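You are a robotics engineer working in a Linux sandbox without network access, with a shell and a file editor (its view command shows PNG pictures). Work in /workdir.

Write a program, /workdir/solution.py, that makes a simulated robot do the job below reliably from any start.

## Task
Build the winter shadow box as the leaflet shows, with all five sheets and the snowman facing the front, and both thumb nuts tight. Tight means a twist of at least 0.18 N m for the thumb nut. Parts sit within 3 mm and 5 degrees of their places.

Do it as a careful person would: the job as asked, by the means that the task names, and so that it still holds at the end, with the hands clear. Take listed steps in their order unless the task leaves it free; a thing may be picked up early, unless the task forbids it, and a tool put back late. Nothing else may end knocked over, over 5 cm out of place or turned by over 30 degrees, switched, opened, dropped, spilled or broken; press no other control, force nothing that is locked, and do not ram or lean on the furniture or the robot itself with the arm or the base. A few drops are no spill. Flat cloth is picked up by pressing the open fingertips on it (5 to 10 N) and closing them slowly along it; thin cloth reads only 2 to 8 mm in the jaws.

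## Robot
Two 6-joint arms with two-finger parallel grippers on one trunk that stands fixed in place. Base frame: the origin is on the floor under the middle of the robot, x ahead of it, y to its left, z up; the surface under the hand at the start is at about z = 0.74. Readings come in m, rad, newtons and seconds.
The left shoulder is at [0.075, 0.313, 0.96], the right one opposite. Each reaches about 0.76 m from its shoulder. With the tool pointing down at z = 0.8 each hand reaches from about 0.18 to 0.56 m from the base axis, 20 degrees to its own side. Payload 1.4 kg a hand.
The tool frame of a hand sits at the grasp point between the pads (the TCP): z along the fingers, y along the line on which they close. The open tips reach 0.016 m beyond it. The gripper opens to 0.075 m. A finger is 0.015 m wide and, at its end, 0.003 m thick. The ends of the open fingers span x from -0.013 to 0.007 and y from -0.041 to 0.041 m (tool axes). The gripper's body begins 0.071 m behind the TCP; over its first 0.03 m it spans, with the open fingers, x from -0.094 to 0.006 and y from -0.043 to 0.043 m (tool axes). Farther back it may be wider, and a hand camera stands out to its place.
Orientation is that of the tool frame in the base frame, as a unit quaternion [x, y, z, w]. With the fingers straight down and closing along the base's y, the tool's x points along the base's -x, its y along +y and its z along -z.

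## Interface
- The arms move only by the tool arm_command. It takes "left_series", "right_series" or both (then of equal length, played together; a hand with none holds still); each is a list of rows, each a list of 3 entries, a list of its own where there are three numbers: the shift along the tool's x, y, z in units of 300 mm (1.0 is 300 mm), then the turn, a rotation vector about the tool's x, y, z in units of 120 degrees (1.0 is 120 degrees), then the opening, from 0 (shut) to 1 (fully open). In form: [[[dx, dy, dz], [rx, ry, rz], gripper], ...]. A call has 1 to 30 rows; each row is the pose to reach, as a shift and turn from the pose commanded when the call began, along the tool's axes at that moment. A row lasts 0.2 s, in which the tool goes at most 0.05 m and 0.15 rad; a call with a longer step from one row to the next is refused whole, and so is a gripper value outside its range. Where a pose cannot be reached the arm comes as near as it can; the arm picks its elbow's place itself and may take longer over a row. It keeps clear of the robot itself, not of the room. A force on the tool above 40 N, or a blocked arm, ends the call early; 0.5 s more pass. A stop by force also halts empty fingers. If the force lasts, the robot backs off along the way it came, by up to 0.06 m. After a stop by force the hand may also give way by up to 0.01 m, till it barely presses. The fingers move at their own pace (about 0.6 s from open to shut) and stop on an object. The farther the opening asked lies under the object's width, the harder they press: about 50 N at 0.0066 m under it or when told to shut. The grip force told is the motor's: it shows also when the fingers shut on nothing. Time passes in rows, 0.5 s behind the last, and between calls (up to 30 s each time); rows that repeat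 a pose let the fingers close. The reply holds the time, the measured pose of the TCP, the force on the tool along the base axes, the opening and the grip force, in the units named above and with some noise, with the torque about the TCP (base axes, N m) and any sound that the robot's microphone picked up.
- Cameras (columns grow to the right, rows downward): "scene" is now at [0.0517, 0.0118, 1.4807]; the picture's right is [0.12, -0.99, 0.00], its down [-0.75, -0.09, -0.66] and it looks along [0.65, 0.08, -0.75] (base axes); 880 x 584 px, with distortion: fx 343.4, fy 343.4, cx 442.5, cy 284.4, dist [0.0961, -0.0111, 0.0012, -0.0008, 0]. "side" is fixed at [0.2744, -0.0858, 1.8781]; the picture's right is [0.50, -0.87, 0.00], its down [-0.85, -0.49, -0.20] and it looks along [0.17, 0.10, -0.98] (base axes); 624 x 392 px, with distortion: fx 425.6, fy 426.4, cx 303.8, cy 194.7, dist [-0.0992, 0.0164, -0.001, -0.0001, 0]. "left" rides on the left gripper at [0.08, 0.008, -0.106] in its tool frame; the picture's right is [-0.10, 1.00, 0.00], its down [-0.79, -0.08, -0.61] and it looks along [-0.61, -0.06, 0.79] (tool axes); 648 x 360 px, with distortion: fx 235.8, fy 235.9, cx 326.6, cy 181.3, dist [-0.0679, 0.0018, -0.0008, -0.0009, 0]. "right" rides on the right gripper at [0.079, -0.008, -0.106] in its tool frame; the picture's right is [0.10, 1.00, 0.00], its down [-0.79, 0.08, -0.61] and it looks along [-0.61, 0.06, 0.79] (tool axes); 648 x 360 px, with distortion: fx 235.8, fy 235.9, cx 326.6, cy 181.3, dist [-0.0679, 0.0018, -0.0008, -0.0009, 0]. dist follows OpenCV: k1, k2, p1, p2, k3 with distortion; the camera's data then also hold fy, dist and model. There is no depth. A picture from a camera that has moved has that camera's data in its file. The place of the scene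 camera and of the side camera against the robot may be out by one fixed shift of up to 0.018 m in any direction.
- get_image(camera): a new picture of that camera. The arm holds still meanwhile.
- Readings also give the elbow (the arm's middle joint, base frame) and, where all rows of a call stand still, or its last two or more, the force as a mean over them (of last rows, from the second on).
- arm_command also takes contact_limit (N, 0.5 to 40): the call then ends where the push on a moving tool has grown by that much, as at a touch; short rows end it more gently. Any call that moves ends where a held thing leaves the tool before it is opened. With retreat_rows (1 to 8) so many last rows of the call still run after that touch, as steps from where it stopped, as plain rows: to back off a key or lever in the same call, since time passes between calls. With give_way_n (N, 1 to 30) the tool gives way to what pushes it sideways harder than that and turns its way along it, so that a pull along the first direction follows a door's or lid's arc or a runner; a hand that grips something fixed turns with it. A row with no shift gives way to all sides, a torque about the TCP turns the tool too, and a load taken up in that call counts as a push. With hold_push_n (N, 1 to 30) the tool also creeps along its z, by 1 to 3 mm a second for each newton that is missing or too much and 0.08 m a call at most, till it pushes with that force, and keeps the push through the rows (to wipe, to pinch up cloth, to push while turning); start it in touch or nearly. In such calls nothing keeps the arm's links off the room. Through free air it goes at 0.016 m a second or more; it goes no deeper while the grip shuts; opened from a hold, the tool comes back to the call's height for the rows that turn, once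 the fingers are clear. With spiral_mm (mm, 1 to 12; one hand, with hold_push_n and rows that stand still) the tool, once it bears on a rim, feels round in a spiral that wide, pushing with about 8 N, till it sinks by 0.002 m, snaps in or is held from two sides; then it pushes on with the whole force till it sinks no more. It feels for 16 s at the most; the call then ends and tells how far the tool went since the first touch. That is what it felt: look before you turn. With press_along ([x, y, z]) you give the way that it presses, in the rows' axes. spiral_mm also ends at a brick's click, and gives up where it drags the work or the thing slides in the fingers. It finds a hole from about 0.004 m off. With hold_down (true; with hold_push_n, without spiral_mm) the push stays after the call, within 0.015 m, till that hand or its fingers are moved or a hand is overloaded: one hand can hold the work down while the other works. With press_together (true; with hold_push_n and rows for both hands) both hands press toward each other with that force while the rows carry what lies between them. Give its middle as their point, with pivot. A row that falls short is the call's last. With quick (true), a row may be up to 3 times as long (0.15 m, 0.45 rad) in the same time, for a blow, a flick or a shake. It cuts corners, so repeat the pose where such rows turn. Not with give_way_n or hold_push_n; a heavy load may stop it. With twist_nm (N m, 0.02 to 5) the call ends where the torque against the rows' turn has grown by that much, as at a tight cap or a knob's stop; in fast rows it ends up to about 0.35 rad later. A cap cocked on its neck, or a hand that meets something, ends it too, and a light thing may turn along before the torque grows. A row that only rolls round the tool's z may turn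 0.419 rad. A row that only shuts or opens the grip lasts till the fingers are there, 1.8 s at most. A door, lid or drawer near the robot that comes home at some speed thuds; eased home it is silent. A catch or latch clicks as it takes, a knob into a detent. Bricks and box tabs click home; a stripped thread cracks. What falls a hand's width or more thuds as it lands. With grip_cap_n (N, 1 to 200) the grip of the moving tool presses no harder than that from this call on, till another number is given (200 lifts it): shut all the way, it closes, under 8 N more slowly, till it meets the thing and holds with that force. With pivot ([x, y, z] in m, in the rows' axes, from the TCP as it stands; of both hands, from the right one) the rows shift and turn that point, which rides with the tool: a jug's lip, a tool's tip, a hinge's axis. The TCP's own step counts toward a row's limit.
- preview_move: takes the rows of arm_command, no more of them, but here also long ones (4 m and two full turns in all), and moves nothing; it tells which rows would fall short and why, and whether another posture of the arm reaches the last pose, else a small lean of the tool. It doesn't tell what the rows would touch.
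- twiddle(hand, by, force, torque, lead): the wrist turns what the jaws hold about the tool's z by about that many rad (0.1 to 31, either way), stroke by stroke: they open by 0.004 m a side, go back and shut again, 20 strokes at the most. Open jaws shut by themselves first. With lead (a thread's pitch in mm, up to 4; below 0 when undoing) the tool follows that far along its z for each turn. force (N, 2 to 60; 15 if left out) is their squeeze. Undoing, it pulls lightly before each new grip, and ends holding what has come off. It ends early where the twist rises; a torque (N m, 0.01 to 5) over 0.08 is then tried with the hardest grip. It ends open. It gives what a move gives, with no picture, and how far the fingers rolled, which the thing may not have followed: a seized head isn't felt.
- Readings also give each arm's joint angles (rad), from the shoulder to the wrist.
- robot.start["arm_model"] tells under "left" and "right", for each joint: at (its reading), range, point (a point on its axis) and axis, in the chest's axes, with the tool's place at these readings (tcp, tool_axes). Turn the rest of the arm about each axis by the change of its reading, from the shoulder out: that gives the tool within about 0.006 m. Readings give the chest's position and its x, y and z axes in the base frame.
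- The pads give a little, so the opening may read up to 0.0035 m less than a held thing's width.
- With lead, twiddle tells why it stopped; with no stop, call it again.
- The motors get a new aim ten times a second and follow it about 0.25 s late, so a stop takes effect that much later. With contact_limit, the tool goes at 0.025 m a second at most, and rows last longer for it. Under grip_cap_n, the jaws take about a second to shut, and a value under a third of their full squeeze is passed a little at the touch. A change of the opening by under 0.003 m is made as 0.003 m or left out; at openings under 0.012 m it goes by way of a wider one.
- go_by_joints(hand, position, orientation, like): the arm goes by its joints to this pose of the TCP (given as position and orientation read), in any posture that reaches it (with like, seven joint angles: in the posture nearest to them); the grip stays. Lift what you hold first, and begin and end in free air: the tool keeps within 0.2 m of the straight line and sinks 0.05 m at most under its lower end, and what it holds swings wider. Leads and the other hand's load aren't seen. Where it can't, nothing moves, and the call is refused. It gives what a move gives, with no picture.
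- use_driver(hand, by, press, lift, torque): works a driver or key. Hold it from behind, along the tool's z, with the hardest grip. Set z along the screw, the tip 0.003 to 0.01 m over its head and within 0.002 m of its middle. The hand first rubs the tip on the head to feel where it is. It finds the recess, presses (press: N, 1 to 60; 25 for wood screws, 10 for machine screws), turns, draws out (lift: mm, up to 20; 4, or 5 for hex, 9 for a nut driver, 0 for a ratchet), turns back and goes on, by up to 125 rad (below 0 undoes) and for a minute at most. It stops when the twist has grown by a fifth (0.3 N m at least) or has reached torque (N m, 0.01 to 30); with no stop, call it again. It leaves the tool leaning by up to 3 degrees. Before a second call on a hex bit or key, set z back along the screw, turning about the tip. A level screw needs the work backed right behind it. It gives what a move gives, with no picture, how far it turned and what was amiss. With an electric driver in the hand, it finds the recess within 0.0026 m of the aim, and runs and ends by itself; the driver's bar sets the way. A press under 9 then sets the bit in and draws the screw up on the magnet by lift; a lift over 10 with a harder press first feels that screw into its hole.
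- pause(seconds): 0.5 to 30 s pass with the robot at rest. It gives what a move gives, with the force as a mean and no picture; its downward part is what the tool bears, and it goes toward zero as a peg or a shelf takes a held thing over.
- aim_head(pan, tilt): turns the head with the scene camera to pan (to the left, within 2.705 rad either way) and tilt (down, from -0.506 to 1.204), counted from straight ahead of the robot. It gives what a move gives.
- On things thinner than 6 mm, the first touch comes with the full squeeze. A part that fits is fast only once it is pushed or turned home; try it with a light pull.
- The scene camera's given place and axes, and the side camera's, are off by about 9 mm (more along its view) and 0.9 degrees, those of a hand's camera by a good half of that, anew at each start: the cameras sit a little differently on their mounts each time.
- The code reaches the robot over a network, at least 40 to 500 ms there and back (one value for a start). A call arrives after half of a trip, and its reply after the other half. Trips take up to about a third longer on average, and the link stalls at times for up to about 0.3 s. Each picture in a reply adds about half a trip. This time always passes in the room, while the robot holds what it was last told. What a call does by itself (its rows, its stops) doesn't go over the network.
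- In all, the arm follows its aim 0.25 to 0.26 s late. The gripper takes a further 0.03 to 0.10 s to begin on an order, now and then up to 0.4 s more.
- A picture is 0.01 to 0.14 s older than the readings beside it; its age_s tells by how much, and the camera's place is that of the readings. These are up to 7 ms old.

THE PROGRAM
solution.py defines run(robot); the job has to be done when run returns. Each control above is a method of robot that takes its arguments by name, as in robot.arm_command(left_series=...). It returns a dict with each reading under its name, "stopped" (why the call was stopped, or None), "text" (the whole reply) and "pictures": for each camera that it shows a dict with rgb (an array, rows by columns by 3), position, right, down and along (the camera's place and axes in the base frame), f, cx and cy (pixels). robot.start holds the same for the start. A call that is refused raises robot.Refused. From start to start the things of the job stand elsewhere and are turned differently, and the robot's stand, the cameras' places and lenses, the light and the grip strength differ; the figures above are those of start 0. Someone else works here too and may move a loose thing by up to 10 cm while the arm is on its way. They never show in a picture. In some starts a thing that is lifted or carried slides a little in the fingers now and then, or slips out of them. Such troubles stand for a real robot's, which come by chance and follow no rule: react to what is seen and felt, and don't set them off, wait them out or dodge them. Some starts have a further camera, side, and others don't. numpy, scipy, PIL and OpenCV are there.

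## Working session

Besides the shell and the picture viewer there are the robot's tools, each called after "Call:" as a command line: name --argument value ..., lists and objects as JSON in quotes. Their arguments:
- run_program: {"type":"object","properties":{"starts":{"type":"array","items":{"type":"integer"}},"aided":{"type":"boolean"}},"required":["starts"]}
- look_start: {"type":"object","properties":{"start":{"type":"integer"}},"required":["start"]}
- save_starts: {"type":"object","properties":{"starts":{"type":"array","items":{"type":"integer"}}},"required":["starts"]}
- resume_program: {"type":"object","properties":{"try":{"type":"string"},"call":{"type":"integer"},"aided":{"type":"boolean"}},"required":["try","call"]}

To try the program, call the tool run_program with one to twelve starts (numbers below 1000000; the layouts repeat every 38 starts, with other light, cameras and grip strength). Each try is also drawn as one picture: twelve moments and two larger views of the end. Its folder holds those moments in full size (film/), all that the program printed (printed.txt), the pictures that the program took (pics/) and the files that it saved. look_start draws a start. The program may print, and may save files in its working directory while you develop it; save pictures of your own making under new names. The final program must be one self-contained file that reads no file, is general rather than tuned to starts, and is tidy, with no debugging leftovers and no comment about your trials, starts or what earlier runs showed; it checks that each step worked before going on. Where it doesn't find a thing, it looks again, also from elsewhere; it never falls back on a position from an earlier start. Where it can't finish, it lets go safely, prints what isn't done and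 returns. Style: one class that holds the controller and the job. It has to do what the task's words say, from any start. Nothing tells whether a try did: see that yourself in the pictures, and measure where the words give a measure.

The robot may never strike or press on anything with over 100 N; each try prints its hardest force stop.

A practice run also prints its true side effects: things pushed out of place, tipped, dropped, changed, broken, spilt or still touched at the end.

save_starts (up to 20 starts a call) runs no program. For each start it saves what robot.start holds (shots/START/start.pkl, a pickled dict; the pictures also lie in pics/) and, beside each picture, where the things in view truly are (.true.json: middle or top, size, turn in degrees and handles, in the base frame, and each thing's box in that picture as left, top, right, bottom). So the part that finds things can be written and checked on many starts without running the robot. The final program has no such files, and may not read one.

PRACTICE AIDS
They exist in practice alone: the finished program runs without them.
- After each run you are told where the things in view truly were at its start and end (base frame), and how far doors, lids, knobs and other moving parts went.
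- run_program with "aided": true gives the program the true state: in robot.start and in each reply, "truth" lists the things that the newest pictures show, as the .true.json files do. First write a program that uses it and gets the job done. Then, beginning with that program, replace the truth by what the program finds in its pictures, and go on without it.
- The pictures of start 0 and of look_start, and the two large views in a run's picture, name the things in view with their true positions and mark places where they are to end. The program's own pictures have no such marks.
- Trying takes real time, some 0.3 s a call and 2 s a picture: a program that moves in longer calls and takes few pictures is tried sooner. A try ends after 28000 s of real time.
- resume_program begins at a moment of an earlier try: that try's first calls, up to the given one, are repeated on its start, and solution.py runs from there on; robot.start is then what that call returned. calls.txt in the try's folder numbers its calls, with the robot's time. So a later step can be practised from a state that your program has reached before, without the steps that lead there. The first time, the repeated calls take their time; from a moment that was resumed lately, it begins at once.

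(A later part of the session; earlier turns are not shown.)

Call:
resume_program --try "023_start0" --call 341 --aided true

```text
start 0: the program ran to its end; ended at 738 s after 25 calls; force stops 0; side effects: scene roof is still touched; scene nut is still touched; picture: runs/025_start0/film.png
truly, at the start (base frame, m): night sky sheet middle [0.532, 0.273, 0.799], turned -90.0 degrees; village sheet middle [0.667, 0.273, 0.799], turned -90.0 degrees; fir wood sheet middle [0.487, 0.273, 0.799], turned -90.0 degrees; snowdrift sheet middle [0.622, 0.273, 0.799], turned -90.0 degrees; front arch sheet middle [0.577, 0.273, 0.799], turned -90.0 degrees; shadow box roof middle [0.635, -0.19, 0.764], turned -90.0 degrees; wooden snowman figure middle [0.534, -0.317, 0.778], turned -35.0 degrees; wooden fir figure middle [0.481, -0.225, 0.779], turned 16.0 degrees; thumb nut middle [0.517, -0.089, 0.755], turned -142.0 degrees; thumb nut middle [0.473, -0.147, 0.755], turned -92.0 degrees
truly, at the end (base frame, m): snowdrift sheet middle [0.387, 0.041, 0.811], turned -90.0 degrees; front arch sheet middle [0.367, 0.041, 0.811], turned -90.0 degrees; shadow box roof middle [0.407, 0.041, 0.877], turned -91.0 degrees; wooden snowman figure middle [0.333, 0.08, 0.79], turned -89.0 degrees; wooden fir figure middle [0.333, -0.004, 0.791], turned 89.0 degrees; thumb nut middle [0.407, -0.038, 0.881], turned 46.0 degrees; thumb nut middle [0.299, -0.144, 0.755], turned -92.0 degrees; shadow box frame middle [0.387, 0.041, 0.815], turned -90.0 degrees; shadow box board middle [0.401, 0.04, 0.751], turned -90.0 degrees
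, 0.0, 1.192, 1.26, 1.538, -1.344] ['stopped', 'text', 'clock', 'chest position', 'chest axes', 'head pan, tilt', 'truth', 'pictures']
   pinch vs stud [ 2.6 -1.8 12.1] [-0.2 -0.1]
[346 p1] [([0.405, -0.039, 0.883], -135.0, 0), ([0.386, 0.04, 0.815], -90.0, 0)]

=== ccw call 346 clock 627.6 cpu 0
0.0244
 [] None 639.0 0.0244 [2.8, 3.7, 1.7] [0.0, -0.06, 0.05] [0.524, 0.679, 0.0, 1.274, 1.22, 1.536, 1.597] ['stopped', 'text', 'clock', 'chest position', 'chest axes', 'head pan, tilt', 'truth', 'pictures']
   pinch vs stud [ 1.   0.4 11.2] [-0.1  0.2]
[350 p2] [([0.406, -0.039, 0.882], 46.0, 0), ([0.386, 0.04, 0.815], -90.0, 0)]
[352 p3] [([0.406, -0.039, 0.882], 46.0, 0), ([0.386, 0.04, 0.815], -90.0, 0)]
 [] None 649.6 0.0395 [4.6, 3.7, 1.2] [-0.04, 0.03, -0.07] [0.719, 0.724, 0.0, 1.189, 1.26, 1.534, -1.34] ['stopped', 'text', 'clock', 'chest position', 'chest axes', 'head pan, tilt', 'truth', 'pictures']
   pinch vs stud [ 1.9 -0.5 11.9] [-0.3  0.1]
0.0244
 [] None 660.8 0.0244 [2.9, 3.2, 1.8] [0.02, -0.09, 0.05] [0.524, 0.681, 0.0, 1.271, 1.22, 1.541, 1.595] ['stopped', 'text', 'clock', 'chest position', 'chest axes', 'head pan, tilt', 'truth', 'pictures']
   pinch vs stud [ 1.8 -0.  10.8] [-0.  0.]
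[358 p4] [([0.406, -0.039, 0.882], -134.0, 0), ([0.387, 0.04, 0.815], -90.0, 0)]
[360 p5] [([0.406, -0.039, 0.882], -134.0, 0), ([0.387, 0.04, 0.815], -90.0, 0)]
 [] None 671.4 0.0403 [3.6, 4.8, -0.2] [-0.04, 0.02, -0.07] [0.717, 0.723, 0.0, 1.19, 1.26, 1.532, -1.344] ['stopped', 'text', 'clock', 'chest position', 'chest axes', 'head pan, tilt', 'truth', 'pictures']
   pinch vs stud [ 2.3 -0.9 12.4] [-0.4  0.2]

=== own call 362 clock 671.4 cpu 1
 [] the arm has no room for the strokes 705.2 0.0244 [4.0, 2.1, 2.6] [-0.11, 0.13, 0.02] [0.531, 0.597, 0.0, 1.424, 1.138, 1.531, 2.046] ['stopped', 'text', 'clock', 'chest position', 'chest axes', 'head pan, tilt', 'fingers rolled', 'strokes', 'truth', 'pictures']
   pinch vs stud [2.1 0.5 7.6] [0.3 0.8]
3.299 5
[364 p6] [([0.407, -0.038, 0.881], 46.0, 0), ([0.387, 0.041, 0.815], -90.0, 0)]
 [] the arm has no room for the strokes 738.1 0.0246 [2.6, 1.0, 0.7] [0.01, -0.03, 0.04] [0.538, 0.621, 0.0, 1.382, 1.175, 1.536, 2.032] ['stopped', 'text', 'clock', 'chest position', 'chest axes', 'head pan, tilt', 'fingers rolled', 'strokes', 'truth', 'pictures']
   pinch vs stud [2.9 2.3 8.5] [-0.3  0.1]
0.052 3
[366 p7] [([0.407, -0.038, 0.881], 46.0, 0), ([0.387, 0.041, 0.815], -90.0, 0)]

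=== end call 366 clock 738.1 cpu 1
```

```bash
cd /workdir && python3 - <<'E'
s=open('b2.py').read().split('def body')[0]
s=s.replace("    say(b,b.reading)\n","    r=b.reading; print(r['clock'],r['right_opening'],r['right_gripper_force'],r['right_ft_force'],r['right_ft_torque'],(apply(b.tool('right'),PINCH)-apply(b.box,(*STUDS[1],ROOF_TOP)))*1000, 'yaw lag %.1f'%(wrap(heading(b.tool(hand),1)-math.pi/2-y1)/DEG))\n")
s+='''def body(b):
    hand='right'; name=NUTS[1]; z=ROOF_TOP+.0125; y=120*DEG
    for k in range(11):
        b.grip(hand,0,12); sweep(b,hand,y,-60*DEG,z,z-.0005,1.5); nuts(b,'left')
        if abs(b.reading['right_ft_torque'][2])>.2: b.mark('seated'); break
        b.grip(hand,.038); z=max(z-.0005,ROOF_TOP+.0095)
        sweep(b,hand,-60*DEG,y,z,z)
    b.grip(hand,.038); sweep(b,hand,-60*DEG,60*DEG,z,z); b.mark('back')
    b.grip(hand,0,30)
    for k in range(12):
        sweep(b,hand,(60-k)*DEG,(59-k)*DEG,z,z)
        if k%3==2: nuts(b,'left')
        if abs(b.reading['right_ft_torque'][2])>.6: break
    nuts(b,'left'); b.grip(hand,.04)
'''
open('b2.py','w').write(s)
E
python3 mk.py b2.py 025_start0 362
```

```text
(no output)
```

Call:
resume_program --try "025_start0" --call 362 --aided true

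```text
start 0: the program ran to its end; ended at 940 s after 100 calls; force stops 0; side effects: none; picture: runs/026_start0/film.png
truly, at the start (base frame, m): night sky sheet middle [0.532, 0.273, 0.799], turned -90.0 degrees; village sheet middle [0.667, 0.273, 0.799], turned -90.0 degrees; fir wood sheet middle [0.487, 0.273, 0.799], turned -90.0 degrees; snowdrift sheet middle [0.622, 0.273, 0.799], turned -90.0 degrees; front arch sheet middle [0.577, 0.273, 0.799], turned -90.0 degrees; shadow box roof middle [0.635, -0.19, 0.764], turned -90.0 degrees; wooden snowman figure middle [0.534, -0.317, 0.778], turned -35.0 degrees; wooden fir figure middle [0.481, -0.225, 0.779], turned 16.0 degrees; thumb nut middle [0.517, -0.089, 0.755], turned -142.0 degrees; thumb nut middle [0.473, -0.147, 0.755], turned -92.0 degrees
truly, at the end (base frame, m): snowdrift sheet middle [0.386, 0.039, 0.811], turned -90.0 degrees; front arch sheet middle [0.366, 0.039, 0.811], turned -90.0 degrees; shadow box roof middle [0.405, 0.038, 0.877], turned -90.0 degrees; wooden snowman figure middle [0.332, 0.079, 0.79], turned -90.0 degrees; wooden fir figure middle [0.332, -0.005, 0.791], turned 88.0 degrees; thumb nut middle [0.405, -0.039, 0.877], turned -160.0 degrees; thumb nut middle [0.299, -0.144, 0.755], turned -92.0 degrees; shadow box frame middle [0.386, 0.039, 0.815], turned -90.0 degrees; shadow box board middle [0.401, 0.04, 0.751], turned -90.0 degrees
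w lag 0.4
[422 p8] [([0.406, -0.039, 0.877], 46.0, 0), ([0.387, 0.039, 0.815], -90.0, 0)]
867.0 0.0384 0.0 [4.4, 3.1, 0.7] [-0.01, 0.0, -0.03] [ 2.  -0.   9.5] yaw lag -0.1
878.1 0.0244 13.8 [3.6, 4.0, 2.5] [-0.14, 0.09, 0.12] [ 2.2 -0.7  7.8] yaw lag 0.4
[429 p9] [([0.406, -0.039, 0.877], -134.0, 0), ([0.387, 0.039, 0.815], -90.0, 0)]
888.8 0.0384 0.0 [5.2, 2.9, 1.2] [-0.04, 0.01, -0.01] [ 0.7 -1.6  8.4] yaw lag -0.1
899.9 0.0249 10.7 [4.4, 2.4, 1.6] [0.02, 0.05, 0.13] [ 3.7 -3.9  7.4] yaw lag 0.7
[436 p10] [([0.406, -0.039, 0.877], -150.0, 0), ([0.387, 0.039, 0.815], -90.0, 0)]
910.4 0.0378 0.0 [4.6, 4.1, 0.3] [-0.03, -0.01, -0.06] [ 2.  -0.1  9.1] yaw lag -0.2
DBG stop None ['right hand out of reach, approached as far as the arm can: row 6 (row 6: joint 6 at its end (1 is at the shoulder); short by 0.002 m and 0.122 rad)']
914.0 0.0378 0.1 [0.3, 0.0, -0.6] [0.0, 0.01, 0.04] [-0.1  1.9 10.5] yaw lag 99.9

=== back call 442 clock 914.0 cpu 1
DBG stop stopped in row 17 (right hand): the held thing left the tool; the commanded pose is now the measured one []
920.6 0.0 38.5 [-0.9, -0.2, -0.8] [0.06, 0.0, 0.01] [14.  15.2 11.2] yaw lag 0.0
922.2 0.0 38.5 [-3.8, -0.4, -0.9] [0.01, 0.01, 0.04] [13.1 13.  10.9] yaw lag 0.4
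923.8 0.0 38.2 [-1.3, 0.9, 0.1] [0.03, 0.07, 0.05] [13.1 12.9 10.9] yaw lag 0.4
[448 p11] [([0.406, -0.039, 0.877], -160.0, 0), ([0.386, 0.039, 0.815], -90.0, 0)]
925.5 0.0 38.7 [-0.4, 2.2, 1.0] [0.02, 0.0, 0.03] [13.3 13.  11. ] yaw lag 0.3
927.0 0.0 38.6 [-3.0, 0.1, -1.4] [0.0, -0.01, 0.02] [13.3 13.  11. ] yaw lag 0.3
928.6 0.0 38.1 [-5.0, -1.4, -1.6] [0.03, -0.04, 0.0] [13.3 13.  10.9] yaw lag 0.2
[452 p12] [([0.406, -0.039, 0.877], -160.0, 0), ([0.386, 0.039, 0.815], -90.0, 0)]
930.3 0.0 38.7 [-2.7, -0.6, -0.1] [0.03, -0.03, -0.01] [13.3 12.8 10.8] yaw lag 0.3
931.9 0.0 38.9 [-1.2, 1.4, 0.5] [0.03, 0.0, 0.06] [13.4 12.7 10.5] yaw lag 0.2
933.5 0.0 38.7 [-1.2, 0.9, -0.6] [0.04, 0.03, 0.05] [13.5 12.7 10.6] yaw lag 0.2
[456 p13] [([0.406, -0.039, 0.877], -160.0, 0), ([0.386, 0.039, 0.815], -90.0, 0)]
935.2 0.0 38.5 [-3.5, -0.3, -1.3] [0.04, -0.04, 0.05] [13.7 12.7 10.7] yaw lag 0.2
936.8 0.0 38.8 [-2.5, -0.5, -1.3] [0.05, 0.0, 0.04] [13.7 12.5 10.7] yaw lag 0.2
938.4 0.0 38.7 [-3.8, -2.4, -1.7] [0.04, 0.0, 0.04] [13.9 12.7 11. ] yaw lag -0.0
[460 p14] [([0.405, -0.039, 0.877], -160.0, 0), ([0.386, 0.039, 0.815], -90.0, 0)]
[461 p15] [([0.405, -0.039, 0.877], -160.0, 0), ([0.386, 0.039, 0.815], -90.0, 0)]

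=== end call 462 clock 939.6 cpu 1
```

```bash
cd /workdir && cat runs/026_start0/printed.txt | cut -c1-200
```

```text
682.7 0.0244 8.6 [2.6, 4.6, 1.3] [-0.04, -0.03, 0.07] [ 1.8  0.3 11.1] yaw lag 0.5
[366 p0] [([0.406, -0.039, 0.881], 46.0, 0), ([0.387, 0.04, 0.815], -90.0, 0)]
693.3 0.0386 0.1 [4.1, 3.4, 0.5] [-0.07, -0.04, -0.05] [ 1.6 -0.6 10.9] yaw lag 0.0
704.4 0.0244 13.8 [2.0, 3.8, 0.8] [0.01, -0.13, 0.08] [ 1.9 -0.2  9.6] yaw lag 0.5
[373 p1] [([0.406, -0.039, 0.881], -134.0, 0), ([0.387, 0.04, 0.815], -90.0, 0)]
715.1 0.0384 0.0 [3.5, 3.3, 0.0] [-0.02, -0.01, 0.03] [ 1.3 -1.1 10.9] yaw lag -0.0
726.3 0.0244 13.4 [2.8, 3.4, 0.9] [0.06, -0.15, 0.08] [ 2.3 -0.1 10.4] yaw lag 0.6
[380 p2] [([0.407, -0.039, 0.88], 46.0, 0), ([0.387, 0.04, 0.815], -90.0, 0)]
736.7 0.0384 0.0 [3.9, 3.2, 0.8] [0.0, 0.05, -0.04] [ 1.8 -1.1 10.3] yaw lag -0.3
747.9 0.0244 14.0 [4.2, 4.0, 1.7] [-0.08, -0.01, 0.06] [ 2.4 -0.6  9.2] yaw lag 0.5
[387 p3] [([0.406, -0.039, 0.88], -134.0, 0), ([0.387, 0.04, 0.815], -90.0, 0)]
758.3 0.0384 0.1 [4.1, 4.0, 0.8] [-0.02, 0.04, -0.01] [ 1.5 -1.5 10.3] yaw lag -0.1
769.5 0.0244 14.6 [4.2, 3.3, 0.3] [0.0, -0.1, 0.07] [ 1.8 -0.7  9.2] yaw lag 0.4
[394 p4] [([0.406, -0.039, 0.879], 46.0, 0), ([0.387, 0.04, 0.815], -90.0, 0)]
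780.0 0.0384 0.1 [5.2, 3.2, 0.2] [-0.06, 0.0, -0.02] [ 1.5 -1.6  9.8] yaw lag -0.1
791.4 0.0244 13.7 [4.3, 3.7, 1.0] [-0.1, -0.05, 0.07] [ 2.1 -0.5  8.5] yaw lag 0.5
[401 p5] [([0.406, -0.039, 0.879], -134.0, 0), ([0.387, 0.039, 0.815], -90.0, 0)]
801.9 0.0384 0.0 [4.3, 4.4, 0.7] [-0.03, -0.02, -0.07] [ 1.7 -0.4  9.5] yaw lag -0.1
813.2 0.0244 12.7 [3.8, 3.7, 0.8] [-0.03, -0.09, 0.08] [ 2.5 -1.   8.3] yaw lag 0.3
[408 p6] [([0.406, -0.039, 0.878], 46.0, 0), ([0.387, 0.039, 0.815], -90.0, 0)]
823.5 0.0384 0.0 [3.4, 2.9, 0.5] [-0.07, 0.01, -0.03] [ 0.9 -0.8  9.6] yaw lag -0.2
834.8 0.0244 13.8 [3.1, 4.0, 0.1] [-0.06, 0.07, 0.07] [ 2.4 -1.   8.4] yaw lag 0.1
[415 p7] [([0.406, -0.039, 0.878], -134.0, 0), ([0.387, 0.039, 0.815], -90.0, 0)]
845.3 0.0384 0.1 [4.8, 3.7, 0.7] [-0.06, 0.02, -0.03] [ 1.9 -1.1  9.5] yaw lag -0.1
856.5 0.0244 13.4 [3.3, 3.4, 1.1] [-0.11, -0.06, 0.08] [ 1.9 -0.8  7.7] yaw lag 0.4
[422 p8] [([0.406, -0.039, 0.877], 46.0, 0), ([0.387, 0.039, 0.815], -90.0, 0)]
867.0 0.0384 0.0 [4.4, 3.1, 0.7] [-0.01, 0.0, -0.03] [ 2.  -0.   9.5] yaw lag -0.1
878.1 0.0244 13.8 [3.6, 4.0, 2.5] [-0.14, 0.09, 0.12] [ 2.2 -0.7  7.8] yaw lag 0.4
[429 p9] [([0.406, -0.039, 0.877], -134.0, 0), ([0.387, 0.039, 0.815], -90.0, 0)]
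888.8 0.0384 0.0 [5.2, 2.9, 1.2] [-0.04, 0.01, -0.01] [ 0.7 -1.6  8.4] yaw lag -0.1
899.9 0.0249 10.7 [4.4, 2.4, 1.6] [0.02, 0.05, 0.13] [ 3.7 -3.9  7.4] yaw lag 0.7
[436 p10] [([0.406, -0.039, 0.877], -150.0, 0), ([0.387, 0.039, 0.815], -90.0, 0)]
910.4 0.0378 0.0 [4.6, 4.1, 0.3] [-0.03, -0.01, -0.06] [ 2.  -0.1  9.1] yaw lag -0.2
DBG stop None ['right hand out of reach, approached as far as the arm can: row 6 (row 6: joint 6 at its end (1 is at the shoulder); short by 0.002 m and 0.122 rad)']
914.0 0.0378 0.1 [0.3, 0.0, -0.6] [0.0, 0.01, 0.04] [-0.1  1.9 10.5] yaw lag 99.9

=== back call 442 clock 914.0 cpu 1
DBG stop stopped in row 17 (right hand): the held thing left the tool; the commanded pose is now the measured one []
920.6 0.0 38.5 [-0.9, -0.2, -0.8] [0.06, 0.0, 0.01] [14.  15.2 11.2] yaw lag 0.0
922.2 0.0 38.5 [-3.8, -0.4, -0.9] [0.01, 0.01, 0.04] [13.1 13.  10.9] yaw lag 0.4
923.8 0.0 38.2 [-1.3, 0.9, 0.1] [0.03, 0.07, 0.05] [13.1 12.9 10.9] yaw lag 0.4
[448 p11] [([0.406, -0.039, 0.877], -160.0, 0), ([0.386, 0.039, 0.815], -90.0, 0)]
925.5 0.0 38.7 [-0.4, 2.2, 1.0] [0.02, 0.0, 0.03] [13.3 13.  11. ] yaw lag 0.3
927.0 0.0 38.6 [-3.0, 0.1, -1.4] [0.0, -0.01, 0.02] [13.3 13.  11. ] yaw lag 0.3
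928.6 0.0 38.1 [-5.0, -1.4, -1.6] [0.03, -0.04, 0.0] [13.3 13.  10.9] yaw lag 0.2
[452 p12] [([0.406, -0.039, 0.877], -160.0, 0), ([0.386, 0.039, 0.815], -90.0, 0)]
930.3 0.0 38.7 [-2.7, -0.6, -0.1] [0.03, -0.03, -0.01] [13.3 12.8 10.8] yaw lag 0.3
931.9 0.0 38.9 [-1.2, 1.4, 0.5] [0.03, 0.0, 0.06] [13.4 12.7 10.5] yaw lag 0.2
933.5 0.0 38.7 [-1.2, 0.9, -0.6] [0.04, 0.03, 0.05] [13.5 12.7 10.6] yaw lag 0.2
[456 p13] [([0.406, -0.039, 0.877], -160.0, 0), ([0.386, 0.039, 0.815], -90.0, 0)]
935.2 0.0 38.5 [-3.5, -0.3, -1.3] [0.04, -0.04, 0.05] [13.7 12.7 10.7] yaw lag 0.2
936.8 0.0 38.8 [-2.5, -0.5, -1.3] [0.05, 0.0, 0.04] [13.7 12.5 10.7] yaw lag 0.2
938.4 0.0 38.7 [-3.8, -2.4, -1.7] [0.04, 0.0, 0.04] [13.9 12.7 11. ] yaw lag -0.0
[460 p14] [([0.405, -0.039, 0.877], -160.0, 0), ([0.386, 0.039, 0.815], -90.0, 0)]
[461 p15] [([0.405, -0.039, 0.877], -160.0, 0), ([0.386, 0.039, 0.815], -90.0, 0)]

=== end call 462 clock 939.6 cpu 1
```

```bash
cd /workdir && python3 st.py 026_start0 429 && python3 - <<'E'
s=open('b2.py').read().split('def body')[0]
s+='''def body(b):
    hand='right'; name=NUTS[1]; z=ROOF_TOP+.0095
    b.grip(hand,.038); sweep(b,hand,-60*DEG,60*DEG,z,z); b.mark('back')
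    b.grip(hand,0,200); y=60
    for k in range(25):
        sweep(b,hand,y*DEG,(y-3)*DEG,z,z); y-=3
        if k%3==2: nuts(b,'left')
        if abs(b.reading['right_ft_torque'][2])>.7: break
    nuts(b,'left'); b.grip(hand,.04); nuts(b,'left')
'''
open('b2.py','w').write(s)
E
python3 mk.py b2.py 026_start0 429
```

```text
saved 429 9
```

Call:
resume_program --try "026_start0" --call 429 --aided true

```text
start 0: the program ran to its end; ended at 929 s after 39 calls; force stops 0; side effects: none; picture: runs/027_start0/film.png
truly, at the start (base frame, m): night sky sheet middle [0.532, 0.273, 0.799], turned -90.0 degrees; village sheet middle [0.667, 0.273, 0.799], turned -90.0 degrees; fir wood sheet middle [0.487, 0.273, 0.799], turned -90.0 degrees; snowdrift sheet middle [0.622, 0.273, 0.799], turned -90.0 degrees; front arch sheet middle [0.577, 0.273, 0.799], turned -90.0 degrees; shadow box roof middle [0.635, -0.19, 0.764], turned -90.0 degrees; wooden snowman figure middle [0.534, -0.317, 0.778], turned -35.0 degrees; wooden fir figure middle [0.481, -0.225, 0.779], turned 16.0 degrees; thumb nut middle [0.517, -0.089, 0.755], turned -142.0 degrees; thumb nut middle [0.473, -0.147, 0.755], turned -92.0 degrees
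truly, at the end (base frame, m): snowdrift sheet middle [0.387, 0.04, 0.811], turned -91.0 degrees; front arch sheet middle [0.367, 0.04, 0.811], turned -91.0 degrees; shadow box roof middle [0.406, 0.039, 0.877], turned -91.0 degrees; wooden snowman figure middle [0.334, 0.08, 0.79], turned -90.0 degrees; wooden fir figure middle [0.332, -0.004, 0.791], turned 88.0 degrees; thumb nut middle [0.406, -0.039, 0.877], turned -173.0 degrees; thumb nut middle [0.299, -0.144, 0.755], turned -92.0 degrees; shadow box frame middle [0.387, 0.04, 0.815], turned -91.0 degrees; shadow box board middle [0.401, 0.04, 0.751], turned -90.0 degrees
.4, -3.3, 1.0] [0.05, -0.02, 0.23] [ 1.6 -1.2  8.6] yaw lag 0.7
896.2 0.0238 49.8 [-6.6, -4.1, 0.2] [0.16, 0.01, 0.23] [ 1.5 -1.   8.6] yaw lag 0.8
[440 p1] [([0.406, -0.039, 0.877], -151.0, 0), ([0.387, 0.039, 0.815], -90.0, 0)]
897.9 0.0238 49.8 [0.5, 0.3, -0.4] [0.02, 0.01, 0.27] [ 2.3 -1.1  9. ] yaw lag 1.0
899.5 0.0238 49.5 [1.8, 1.7, 0.0] [0.14, 0.08, 0.35] [ 1.8 -1.2  8. ] yaw lag 1.2
901.1 0.0238 50.1 [-7.5, -3.6, -0.1] [0.09, -0.01, 0.35] [ 1.3 -1.   8.6] yaw lag 1.6
[444 p2] [([0.406, -0.039, 0.877], -159.0, 0), ([0.387, 0.04, 0.815], -91.0, 0)]
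902.8 0.0238 50.3 [5.7, 5.4, 1.2] [-0.11, 0.03, 0.45] [ 1.5 -0.9  8.2] yaw lag 1.7
904.4 0.0238 50.2 [-5.3, -2.4, 0.1] [0.11, -0.04, 0.47] [ 0.8 -1.2  8.2] yaw lag 1.9
905.9 0.0241 50.0 [5.9, 4.7, 1.2] [-0.08, -0.01, 0.54] [ 0.8 -1.2  8.2] yaw lag 2.2
[448 p3] [([0.406, -0.039, 0.877], -166.0, 0), ([0.387, 0.04, 0.815], -91.0, 0)]
907.6 0.0241 49.8 [5.4, 4.9, 1.0] [-0.09, 0.04, 0.55] [ 1.  -1.1  8.2] yaw lag 2.4
909.2 0.0241 49.6 [3.6, 3.6, 1.3] [0.02, -0.01, 0.63] [ 1.  -1.   7.8] yaw lag 2.5
910.8 0.0241 50.4 [3.7, 3.5, -1.0] [-0.08, -0.07, 0.52] [ 0.7 -1.   8.2] yaw lag 2.3
[452 p4] [([0.406, -0.039, 0.877], -170.0, 0), ([0.387, 0.04, 0.815], -91.0, 0)]
912.5 0.0244 50.2 [4.2, 5.2, 0.8] [-0.06, -0.01, 0.38] [ 1.2 -0.6  8.1] yaw lag 1.4
914.1 0.0244 50.0 [0.6, 2.4, -0.2] [0.05, -0.02, 0.31] [ 1.4 -0.6  8.2] yaw lag 1.3
915.7 0.0244 50.0 [4.8, 4.2, 0.8] [-0.02, 0.05, 0.3] [ 1.7 -0.4  8.2] yaw lag 1.0
[456 p5] [([0.406, -0.039, 0.877], -172.0, 0), ([0.387, 0.04, 0.815], -91.0, 0)]
917.4 0.0244 50.1 [5.0, 4.3, -0.6] [-0.06, 0.03, 0.22] [ 2.1 -0.2  8.3] yaw lag 0.4
919.0 0.0241 50.2 [4.9, 4.0, 0.1] [-0.08, 0.02, 0.15] [ 2.6 -0.2  8.2] yaw lag -0.2
920.6 0.0238 50.0 [4.5, 4.4, 0.5] [0.0, -0.04, 0.12] [ 2.9 -0.1  8.3] yaw lag 0.0
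[460 p6] [([0.406, -0.039, 0.877], -172.0, 0), ([0.387, 0.04, 0.815], -91.0, 0)]
922.5 0.0238 50.2 [6.4, 4.2, 0.8] [-0.1, -0.03, 0.23] [ 3.3 -0.4  8.5] yaw lag 0.5
924.1 0.0238 50.1 [4.9, 4.2, 0.5] [-0.07, -0.02, 0.39] [ 3.7 -0.6  8.4] yaw lag 1.6
925.7 0.0238 50.0 [6.5, 4.7, 0.5] [-0.13, 0.04, 0.53] [ 3.3 -0.4  8.5] yaw lag 2.2
[464 p7] [([0.406, -0.039, 0.877], -173.0, 0), ([0.387, 0.04, 0.815], -91.0, 0)]
927.4 0.0241 50.5 [3.0, 1.7, 0.6] [-0.01, 0.0, 0.61] [ 3.4 -0.4  8.4] yaw lag 2.5
[466 p8] [([0.406, -0.039, 0.877], -173.0, 0), ([0.387, 0.04, 0.815], -91.0, 0)]
[468 p9] [([0.406, -0.039, 0.877], -173.0, 0), ([0.387, 0.04, 0.815], -91.0, 0)]

=== end call 468 clock 928.5 cpu 1
```

```bash
cd /workdir && cat runs/027_start0/printed.txt | cut -c1-200 | head -24
```

```text
885.6 0.0384 0.1 [4.4, 4.1, 0.6] [-0.03, 0.02, -0.08] [ 1.9 -0.8  8.4] yaw lag -0.1

=== back call 431 clock 885.6 cpu 0
888.1 0.0238 49.6 [-2.9, -0.9, 0.5] [0.04, 0.19, 0.13] [ 1.9 -1.3  8.6] yaw lag 0.7
889.7 0.0238 49.8 [-7.3, -3.5, -0.3] [0.02, 0.02, 0.15] [ 1.7 -1.3  8.6] yaw lag 0.6
891.3 0.0238 49.7 [-5.8, -3.3, 0.2] [-0.05, 0.0, 0.17] [ 1.7 -1.4  8.6] yaw lag 0.6
[436 p0] [([0.406, -0.039, 0.877], -142.0, 0), ([0.387, 0.039, 0.815], -90.0, 0)]
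893.0 0.0238 50.2 [-5.9, -3.8, 0.7] [-0.02, -0.04, 0.23] [ 1.6 -1.3  8.6] yaw lag 0.5
894.6 0.0238 49.9 [-5.4, -3.3, 1.0] [0.05, -0.02, 0.23] [ 1.6 -1.2  8.6] yaw lag 0.7
896.2 0.0238 49.8 [-6.6, -4.1, 0.2] [0.16, 0.01, 0.23] [ 1.5 -1.   8.6] yaw lag 0.8
[440 p1] [([0.406, -0.039, 0.877], -151.0, 0), ([0.387, 0.039, 0.815], -90.0, 0)]
897.9 0.0238 49.8 [0.5, 0.3, -0.4] [0.02, 0.01, 0.27] [ 2.3 -1.1  9. ] yaw lag 1.0
899.5 0.0238 49.5 [1.8, 1.7, 0.0] [0.14, 0.08, 0.35] [ 1.8 -1.2  8. ] yaw lag 1.2
901.1 0.0238 50.1 [-7.5, -3.6, -0.1] [0.09, -0.01, 0.35] [ 1.3 -1.   8.6] yaw lag 1.6
[444 p2] [([0.406, -0.039, 0.877], -159.0, 0), ([0.387, 0.04, 0.815], -91.0, 0)]
902.8 0.0238 50.3 [5.7, 5.4, 1.2] [-0.11, 0.03, 0.45] [ 1.5 -0.9  8.2] yaw lag 1.7
904.4 0.0238 50.2 [-5.3, -2.4, 0.1] [0.11, -0.04, 0.47] [ 0.8 -1.2  8.2] yaw lag 1.9
905.9 0.0241 50.0 [5.9, 4.7, 1.2] [-0.08, -0.01, 0.54] [ 0.8 -1.2  8.2] yaw lag 2.2
[448 p3] [([0.406, -0.039, 0.877], -166.0, 0), ([0.387, 0.04, 0.815], -91.0, 0)]
907.6 0.0241 49.8 [5.4, 4.9, 1.0] [-0.09, 0.04, 0.55] [ 1.  -1.1  8.2] yaw lag 2.4
909.2 0.0241 49.6 [3.6, 3.6, 1.3] [0.02, -0.01, 0.63] [ 1.  -1.   7.8] yaw lag 2.5
910.8 0.0241 50.4 [3.7, 3.5, -1.0] [-0.08, -0.07, 0.52] [ 0.7 -1.   8.2] yaw lag 2.3
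[452 p4] [([0.406, -0.039, 0.877], -170.0, 0), ([0.387, 0.04, 0.815], -91.0, 0)]
912.5 0.0244 50.2 [4.2, 5.2, 0.8] [-0.06, -0.01, 0.38] [ 1.2 -0.6  8.1] yaw lag 1.4
```

```bash
cd /workdir && python3 t33.py 020_start0 "range(8,22)" | cut -c1-170; grep -E "hover|lowered|at grasp" runs/018_start0/printed.txt | cut -c1-90 | head -50
```

```text
8 right [344.6 -93.5 795.9] moved [ -4. -85. -22. 104.   2.  -1.] lag [ -6. -24. -16.   8.   9. -14.] [0.49, 0.5, 1.98, 0.69, 1.55, 1.84] [-1.0, 0.7, -1.8]
9 right [406.5 -44.7 922.2] moved [  29.  153. -788.  636.    1. -197.] lag [  9.  14. -14.   8.  -1. -11.] [0.52, 0.65, 1.19, 1.33, 1.55, 1.64] [-4.6, -2.8, -2.7]
10 right [405.5 -41.8 902.1] moved [  5.   4.  73. -82.  -4.   9.] lag [  6.  15.  14. -11. -14.  10.] [0.53, 0.66, 1.27, 1.25, 1.54, 1.65] [0.8, 0.1, 1.1]
11 right [405.  -43.5 900.1] moved [1. 4. 0. 4. 8. 1.] lag [ 5. 12. 13.  6.  4.  8.] [0.53, 0.66, 1.27, 1.25, 1.55, 1.65] [0.5, -1.0, 2.4]
12 right [403.3 -43.2 899.4] moved [-0.  0.  4.  1. -7.  1.] lag [  5.  12.   9. -18.  10.   7.] [0.53, 0.66, 1.27, 1.25, 1.54, 1.65] [0.3, -0.6, 0.2]
13 right [404.2 -42.7 897.6] moved [-0.  5. -0. -5. -0.  0.] lag [  5.   7.   9. -19.   9.   7.] [0.53, 0.66, 1.27, 1.25, 1.54, 1.65] [-2.0, -2.4, -0.3]
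14 right [407.2 -43.6 901.2] moved [ -6.  -1. -13.   5.  -1.  -8.] lag [ -3.  -4.  21. -15. -12. -11.] [0.52, 0.66, 1.26, 1.25, 1.54, 1.65] [1.3, 1.0, 0.1]
15 right [403.7 -45.3 900.2] moved [-0. -0.  5. 10. -2. -4.] lag [ -2.  -3.  16.   5. -10.  -7.] [0.52, 0.66, 1.26, 1.26, 1.54, 1.64] [0.0, 0.2, 0.2]
16 right [404.9 -44.2 896.9] moved [  0.  -5.  22. -29.  -1.   5.] lag [ -0.  -8.  25. -25.  -4.  13.] [0.52, 0.66, 1.29, 1.23, 1.54, 1.65] [4.0, 1.5, 4.3]
DBG at grasp [-0.5 -0.1 -1.3  1.1  1.  -3.9]
DBG hover [ 0.3 -0.6  5.5 -2.1  4.3  0.3]
DBG lowered [ 0.4 -0.6  0.3 -1.  -0.4  0.3]
DBG at grasp [ 1.9  1.  -0.2 -0.9  5.2 -2.1]
DBG hover [ 0.5 -0.2 11.4 -3.8 -1.  -1.1]
DBG lowered [ 0.7  0.4 -0.2 -0.6 -0.5  0.2]
DBG at grasp [-0.6  0.   0.3 -4.   0.2  2.4]
DBG hover [-0.4  0.3 10.2 -1.4  2.7 -3.5]
DBG lowered [-0.8  0.1  2.4 -0.4  3.9  2.1]
DBG at grasp [ 1.2 -0.3  0.3 -0.1  3.3 -3.5]
DBG hover [ -0.1   0.2 105.3   3.1   2.6   0.5]
DBG lowered [-1.1  0.9 75.6  7.5  7.4 -0.2]
DBG lowered [-1.4  0.6 -0.3  2.2  2.1  1.1]
DBG at grasp [-0.5  0.2 -0.5 -0.4 -2.6 -2.1]
DBG hover [  0.1  -1.1 103.8  -2.5   0.5  -5. ]
DBG lowered [-0.1  1.  78.2  4.2  0.7  0.5]
DBG lowered [-0.7 -0.3  0.5  1.8  2.5 -1.5]
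DBG at grasp [ 0.2  0.6  1.6  3.2  0.  -1.9]
DBG hover [  0.3  -0.9 105.1  -1.6  -0.   -1. ]
DBG lowered [-0.8  0.8 78.8  1.9  1.6  0. ]
DBG lowered [-1.6  0.5  0.4  3.5  2.4  0.3]
DBG at grasp [-1.2  0.7 -1.4 -3.5  0.3  0.5]
DBG hover [ -2.2   0.2 102.5   3.1   9.1  -7.7]
DBG lowered [-0.4  0.9 78.8  3.6  0.6 -3.5]
DBG lowered [-1.  -0.2  0.6  4.   3.3 -1.9]
DBG at grasp [-0.4 -0.5  0.2  0.5 -2.4 -2.4]
DBG hover [ -0.1   0.5 106.2   0.3   1.8   0.3]
DBG lowered [-1.   0.9 78.7  5.5  7.2 -0.3]
DBG lowered [-0.1  0.6  1.2  4.6 -1.2  0.6]
DBG at grasp [-0.2  0.2 -0.8 -3.   2.5 -5.2]
DBG hover [-0.1  0.1 22.6 -3.   2.7  0.4]
DBG lowered [-0.4 -0.3 -0.4  0.1 -1.7 -1.5]
```

```bash
cd /workdir && cat > t39.py <<'E'
from lib import *
import sys
ims=[]
def one(run,k):
    b,v=from_pic(run,k); n=NUTS[1]; T=b.where(n); st=b.box@pose((*STUDS[1],0)); v.covered[:]=0
    S=6; im=cv2.resize(v.rgb,None,fx=S,fy=S,interpolation=cv2.INTER_CUBIC)
    roof=moved_solids(b.where('roof'),ROOF.solids); out=[]
    for part,X,sol in ((NUT,T,roof),(STUD,st,roof+moved_solids(T,NUT.solids))):
        right,down=v.pose[:3,0],v.pose[:3,1]
        fits=[fit_pose([v],part.outline,pose(.002*(a*right+c*down))@X,[.003]*3+[1e-3]*3,sol,reaches=(3,2,2)) for a in (0,-1,1) for c in (0,-1,1)]
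        f=max(fits,key=lambda f:f.match); out.append(f)
        pts,_,_=visible(v,moved(f.pose,part.outline(apply(inv(f.pose),v.pose[:3,3]))),sol); draw(v,pts,S,(255,0,0) if part is NUT else (0,0,255),im)
    s=unit(st[:3,3]+[0,0,.14]-v.pose[:3,3]); d=out[0].pose[:3,3]-apply(out[1].pose,(0,0,STUD_TOP)); side=unit(np.cross([0,0,1],s)); up=np.cross(s,side)
    tr=[t for t in b.robot.truth if 'nut' in t['name'] and t['centre'][2]>.8][0]; fr=[t for t in b.robot.truth if 'frame' in t['name']][0]
    dt=np.array(tr['centre'])-[0,0,.0064]-(np.array([*fr['centre'][:2],.74])+[*STUDS[1],STUD_TOP]); d0=T[:3,3]-apply(st,(0,0,STUD_TOP))
    print(run,k,v.camera,[(round(f.match,2),f.count) for f in out],'seen',np.array([d@side,d@up])*1000,'true',np.array([dt@side,dt@up])*1000,'noted',np.array([d0@side,d0@up])*1000,s)
    u=((project(v,apply(st,[[0,0,.145]]))[0])*S).astype(int); im=cv2.copyMakeBorder(im,250,250,200,200,0); ims.append(im[u[1]:u[1]+500,u[0]:u[0]+400])
for run,ks in (('020_start0',[3]),('022_start0',[1,2]),('023_start0',[0,1,2,3,4])):
    for k in ks: one(run,k)
save('a',grid(ims,4))
E
python3 t39.py
```

```text
020_start0 3 right [(0.92, 60), (1.0, 17)] seen [-0.6 13.7] true [-1.  12.6] noted [-0.1 12.7] [ 0.3 -0.4 -0.9]
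022_start0 1 left [(0.77, 71), (0.82, 11)] seen [-8.2  4.7] true [-5.3  1.1] noted [-3.3  1.1] [ 0.2 -0.9 -0.4]
022_start0 2 left [(0.73, 71), (0.83, 6)] seen [-0.8  1.8] true [-2.8  0.7] noted [-1.4 -0.3] [ 0.2 -0.9 -0.4]
023_start0 0 left [(0.8, 71), (1.0, 1)] seen [ 1.7 -1.7] true [-1.1 -4.4] noted [ 1.5 -5.4] [ 0.2 -0.9 -0.4]
023_start0 1 left [(0.75, 71), (1.0, 2)] seen [ 0.4 -2.1] true [ 0.1 -4.7] noted [ 1.9 -5.2] [ 0.2 -0.9 -0.4]
023_start0 2 left [(0.65, 71), (1.0, 1)] seen [ 0.6 -4.4] true [-0.2 -4.4] noted [ 2.4 -5.1] [ 0.2 -0.9 -0.3]
023_start0 3 left [(0.72, 71), (1.0, 2)] seen [-0.6 -4. ] true [ 0.1 -4.7] noted [ 1.6 -5. ] [ 0.2 -0.9 -0.3]
023_start0 4 left [(0.65, 71), (1.0, 1)] seen [-0.  -4.5] true [-0.2 -4.4] noted [ 1.9 -5.1] [ 0.2 -0.9 -0.3]
```

View /workdir/v/a.png

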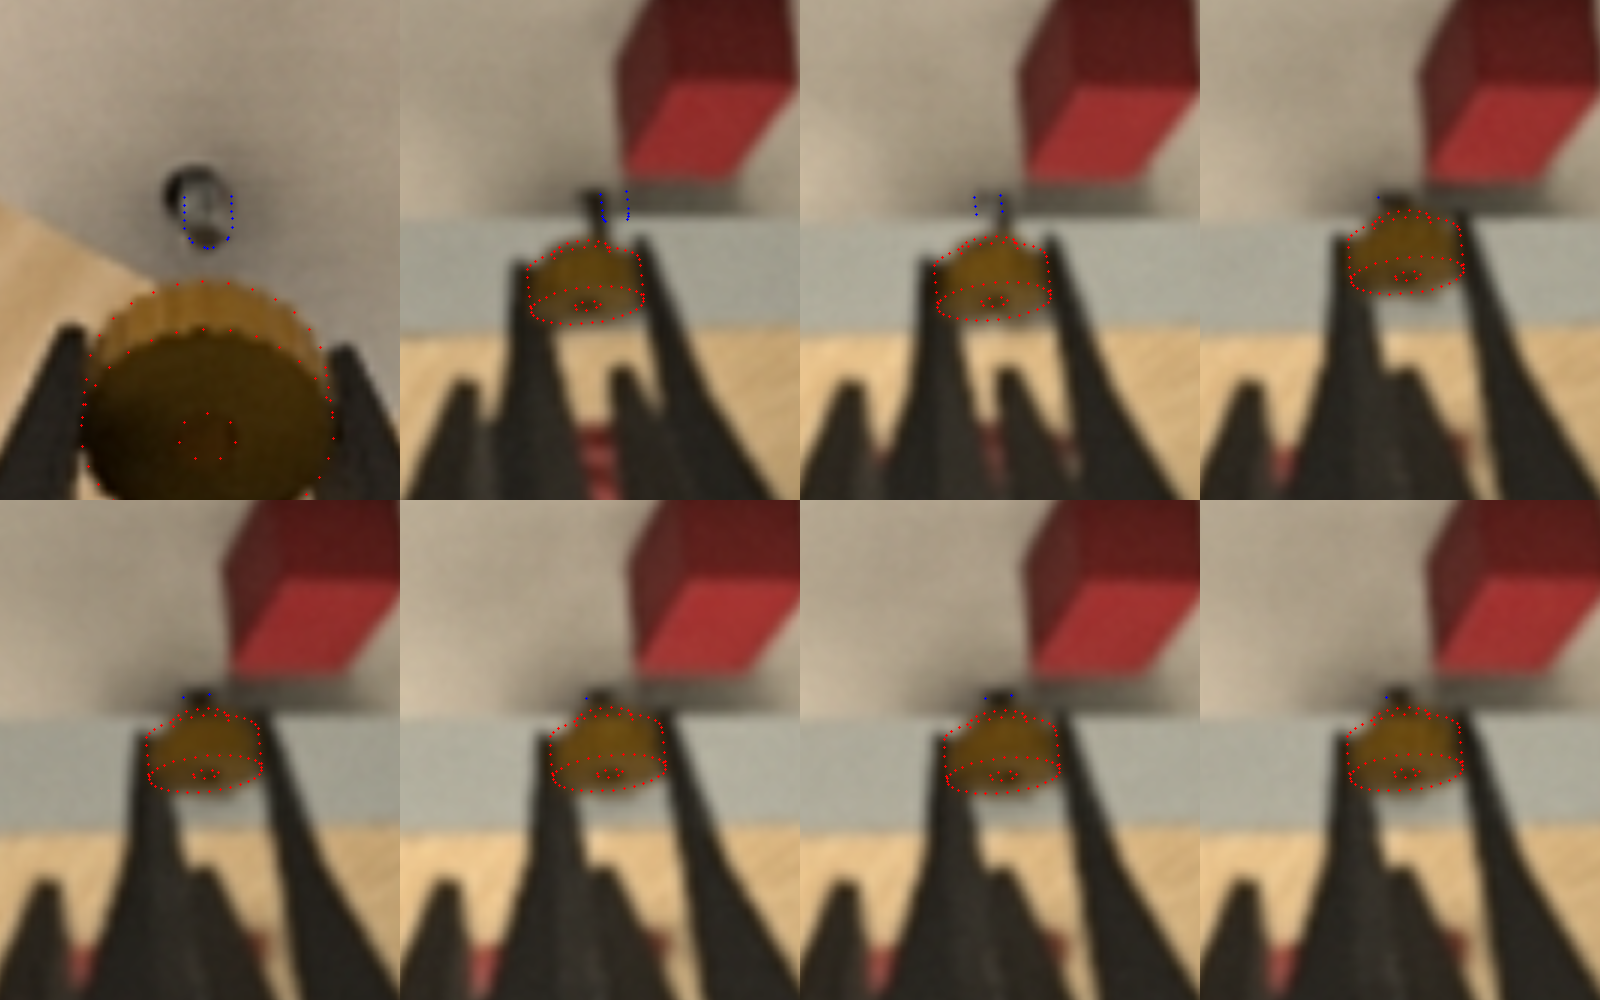

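```bash
cd /workdir && cp -r src /tmp/src_bak1 && tail -5 runs/018_start0/printed.txt | cut -c1-220; cat t23.py; grep -n "haul\|walls" runs/018_start0/printed.txt | head; python3 t33.py 018_start0 "range(40,75)" | cut -c1-40,130-200 | head -40
```

```text
DBG lowered [-0.4 -0.3 -0.4  0.1 -1.7 -1.5]
[305 p60] DBG sight right 0.0 0.86 74 [-1.1 -0.4  0.2 -5.5  7.1  0.4]
DBG refit roof 0.7 121 [-0.6  0.4 -0.4] TRUE [-0.1 -1.2 -0.6] yaw -180 vs 0.3 tilt 0 vs 0

=== end call 305 clock 547.0 cpu 32
from t18 import *
import sys
ShadowBoxBuilder=load_class(open('/workdir/dev.py').read().split('def run(')[0])
from lib import *
def world(i):
    b=ShadowBoxBuilder(SimpleNamespace(start=start(i))); B=box_of(i); b.state[48:]=*B[:2,3],0; b.back=B[0,3]+.154; T=alltruth(i); b.face_known=True
    for n,r in zip(SLOTS,(1,4,0,3,2)): b.put(n,B@pose((RAILS_X[r],RAILS_Y,BOARD_TOP)))
    for n,t in [('snowman',T['wooden snowman figure']),('fir',T['wooden fir figure']),('roof',T['shadow box roof'])]+list(zip(NUTS,T['nuts'].values())):
        R=rz((t['yaw']-90)*DEG)
        if t['tilt']>45:
            R=rz(pickle.load(open('lying.pkl','rb'))[i,n])@ry(t['tilt']*DEG)
        b.put(n,pose(np.array(t['centre'])-R[:,2]*t['size'][2]/2,R))
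    return b
def show(n,p,b): return f" {n[:3]}:{p.hand[0]}{p.cost:.1f}"+('' if p.final else ('L' if lies(p.goal) else 'a'))
def sim(i):
    b=world(i); out=[f'{i}:']
    def fetch(name,mk):
        p=mk()
        if p is None: raise Trouble('no plan '+name)
        out.append(show(name,p,b)); return p
    def aside(name,p):
        g=p.goal if lies(p.goal) else pose((*p.goal[:2,3],BOARD_TOP),rz(heading(p.goal))); b.put(name,b.box@g)
    b.fetch=fetch; b.set_aside=aside; b.examine=lambda n:None; t0=time.time()
    try:
        b.clear_the_way(); out.append(' |'); shift=WORK_X-b.box[0,3]
        for h,T in b.wall_grips().items():
            r=min(b.reserve(h,shifted(T,dx=dx,dz=dz)) for dx,dz in((0,0),(shift,0),(shift-.01,.11)))
            if r<0.03: out.append(f' pull {h} {r:.2f}')
        still={n:b.where(n) for n in FIGURES if b.where(n)[1,3]-b.box[1,3]<-.36}
        b.state[48]=WORK_X
        for n,T in still.items(): b.put(n,T)
        steps=[(n,[pose(np.r_[RINGS[n],FLOOR_TOP],rz(math.pi))],.03) for n in FIGURES]+[(n,[pose((x,0,FLOOR_TOP))],.118) for n,x in SLOTS.items()]+[('roof',[pose((.02,0,WALL_TOP),rz(a)) for a in(0,math.pi)],.04)]+[(n,[pose(np.r_[s,.131])],.035) for n,s in zip(NUTS,STUDS)]
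        for n,seats,rise in steps:
            p=b.bring(n,seats,rise); b.put(n,b.box@p.goal)
    except Trouble as e: out.append(' !!'+str(e))
    print(''.join(out),f'{time.time()-t0:.0f}s',flush=True)
if __name__=='__main__':
    for i in eval(sys.argv[1]): sim(i)
44:DBG walls [0.0224, 0.0224]
40 left [ 246.7  414.4 1003.8] moved [-64, -0.12] [-0.2, 0.5, 0.4]
41 left [499.6 105.6 813.9] moved [ 102595, -0.09, 1.86, 0.41] [0.6, -0.8, 1.8]
42 left [539.  108.4 803.8] moved [ -45.08, 1.84, 0.37] [-4.2, 1.1, 1.1]
43 right [ 235.2 -419.4 1011.9] moved [-57, -0.14] [2.6, -0.5, 1.0]
44 right [502.7 -38.9 802.9] moved [ 117.64, 0.17, 1.93, 0.5] [-0.1, -1.0, 0.9]
45 right [541.8 -42.8 789.3] moved [ -52.19, 1.91, 0.46] [-5.4, -1.7, 1.0]
46 left [540.4 109.2 803.9] moved [-2.  .37] [-2.3, 0.6, 2.2]
47 right [542.1 -42.3 789.4] moved [-1. 46] [-4.3, -0.5, 0.9]
48 left [527.7 105.3 803.9] moved [ 20. .85, 0.38] [6.9, -1.6, 1.1]
49 right [528.9 -39.4 789.4] moved [ 20..91, 0.47] [8.4, 2.9, -0.4]
50 left [516.2 105.7 803.6] moved [ 11. .85, 0.39] [7.0, -2.1, 1.2]
51 right [517.5 -39.1 789.3] moved [ 14.92, 0.48] [8.2, 2.8, -1.0]
52 left [504.9 106.2 803.4] moved [ 11. 86, 0.4] [8.2, -2.2, 0.2]
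53 right [505.9 -38.6 789.3] moved [ 16..93, 0.5] [6.9, 3.2, 1.1]
54 left [492.6 105.3 803.3] moved [ 15. .87, 0.41] [7.5, -2.8, 0.8]
55 right [494.3 -39.2 789. ] moved [ 13.94, 0.51] [7.6, 3.8, 0.8]
56 left [480.1 106.3 803.2] moved [ 13. 88, 0.42] [8.5, -2.7, 1.3]
57 right [481.5 -38.6 789.1] moved [ 19..95, 0.53] [7.4, 3.8, 0.6]
58 left [467.4 105.7 802.9] moved [ 17. 89, 0.44] [7.7, -0.8, 0.8]
59 right [469.2 -39.  789.1] moved [ 16..96, 0.54] [8.2, 4.2, -0.5]
60 left [454.4 105.9 802.9] moved [ 17. .9, 0.45] [7.0, -3.6, 0.9]
61 right [456.5 -38.6 789.3] moved [ 19..97, 0.56] [7.8, 5.2, 0.6]
62 left [443.6 106.5 802.7] moved [ 14. .91, 0.47] [7.1, -2.7, 0.8]
63 right [446.4 -38.6 789. ] moved [ 17.98, 0.57] [7.1, 3.6, 0.3]
64 left [430.2 106.6 802.7] moved [ 19. .92, 0.48] [5.1, -2.4, 2.3]
65 right [432.8 -38.5 788.9] moved [ 22.99, 0.59] [8.3, 5.4, 1.0]
66 left [419.8 106.4 802.6] moved [ 17. 49] [6.2, -5.4, -0.1]
67 right [422.1 -38.8 788.9] moved [ 18..0, 0.61] [6.4, 4.7, 0.7]
68 left [407.6 105.9 802.3] moved [ 22. .94, 0.51] [7.1, -1.9, 1.6]
69 right [410.2 -39.4 788.8] moved [ 19..01, 0.63] [6.9, 4.1, 0.4]
70 left [394.8 106.6 802.3] moved [ 20. .95, 0.53] [6.5, -4.4, 1.9]
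71 right [397.2 -38.6 788.9] moved [ 25.03, 0.65] [7.0, 5.2, -0.1]
72 left [382.9 106.1 801.7] moved [ 23. .96, 0.55] [6.3, -5.0, 2.0]
73 right [386.  -39.5 788.9] moved [ 21..04, 0.67] [7.0, 4.9, -0.4]
74 left [370.6 106.1 801.8] moved [ 24. .97, 0.57] [6.0, -3.6, 1.5]
```

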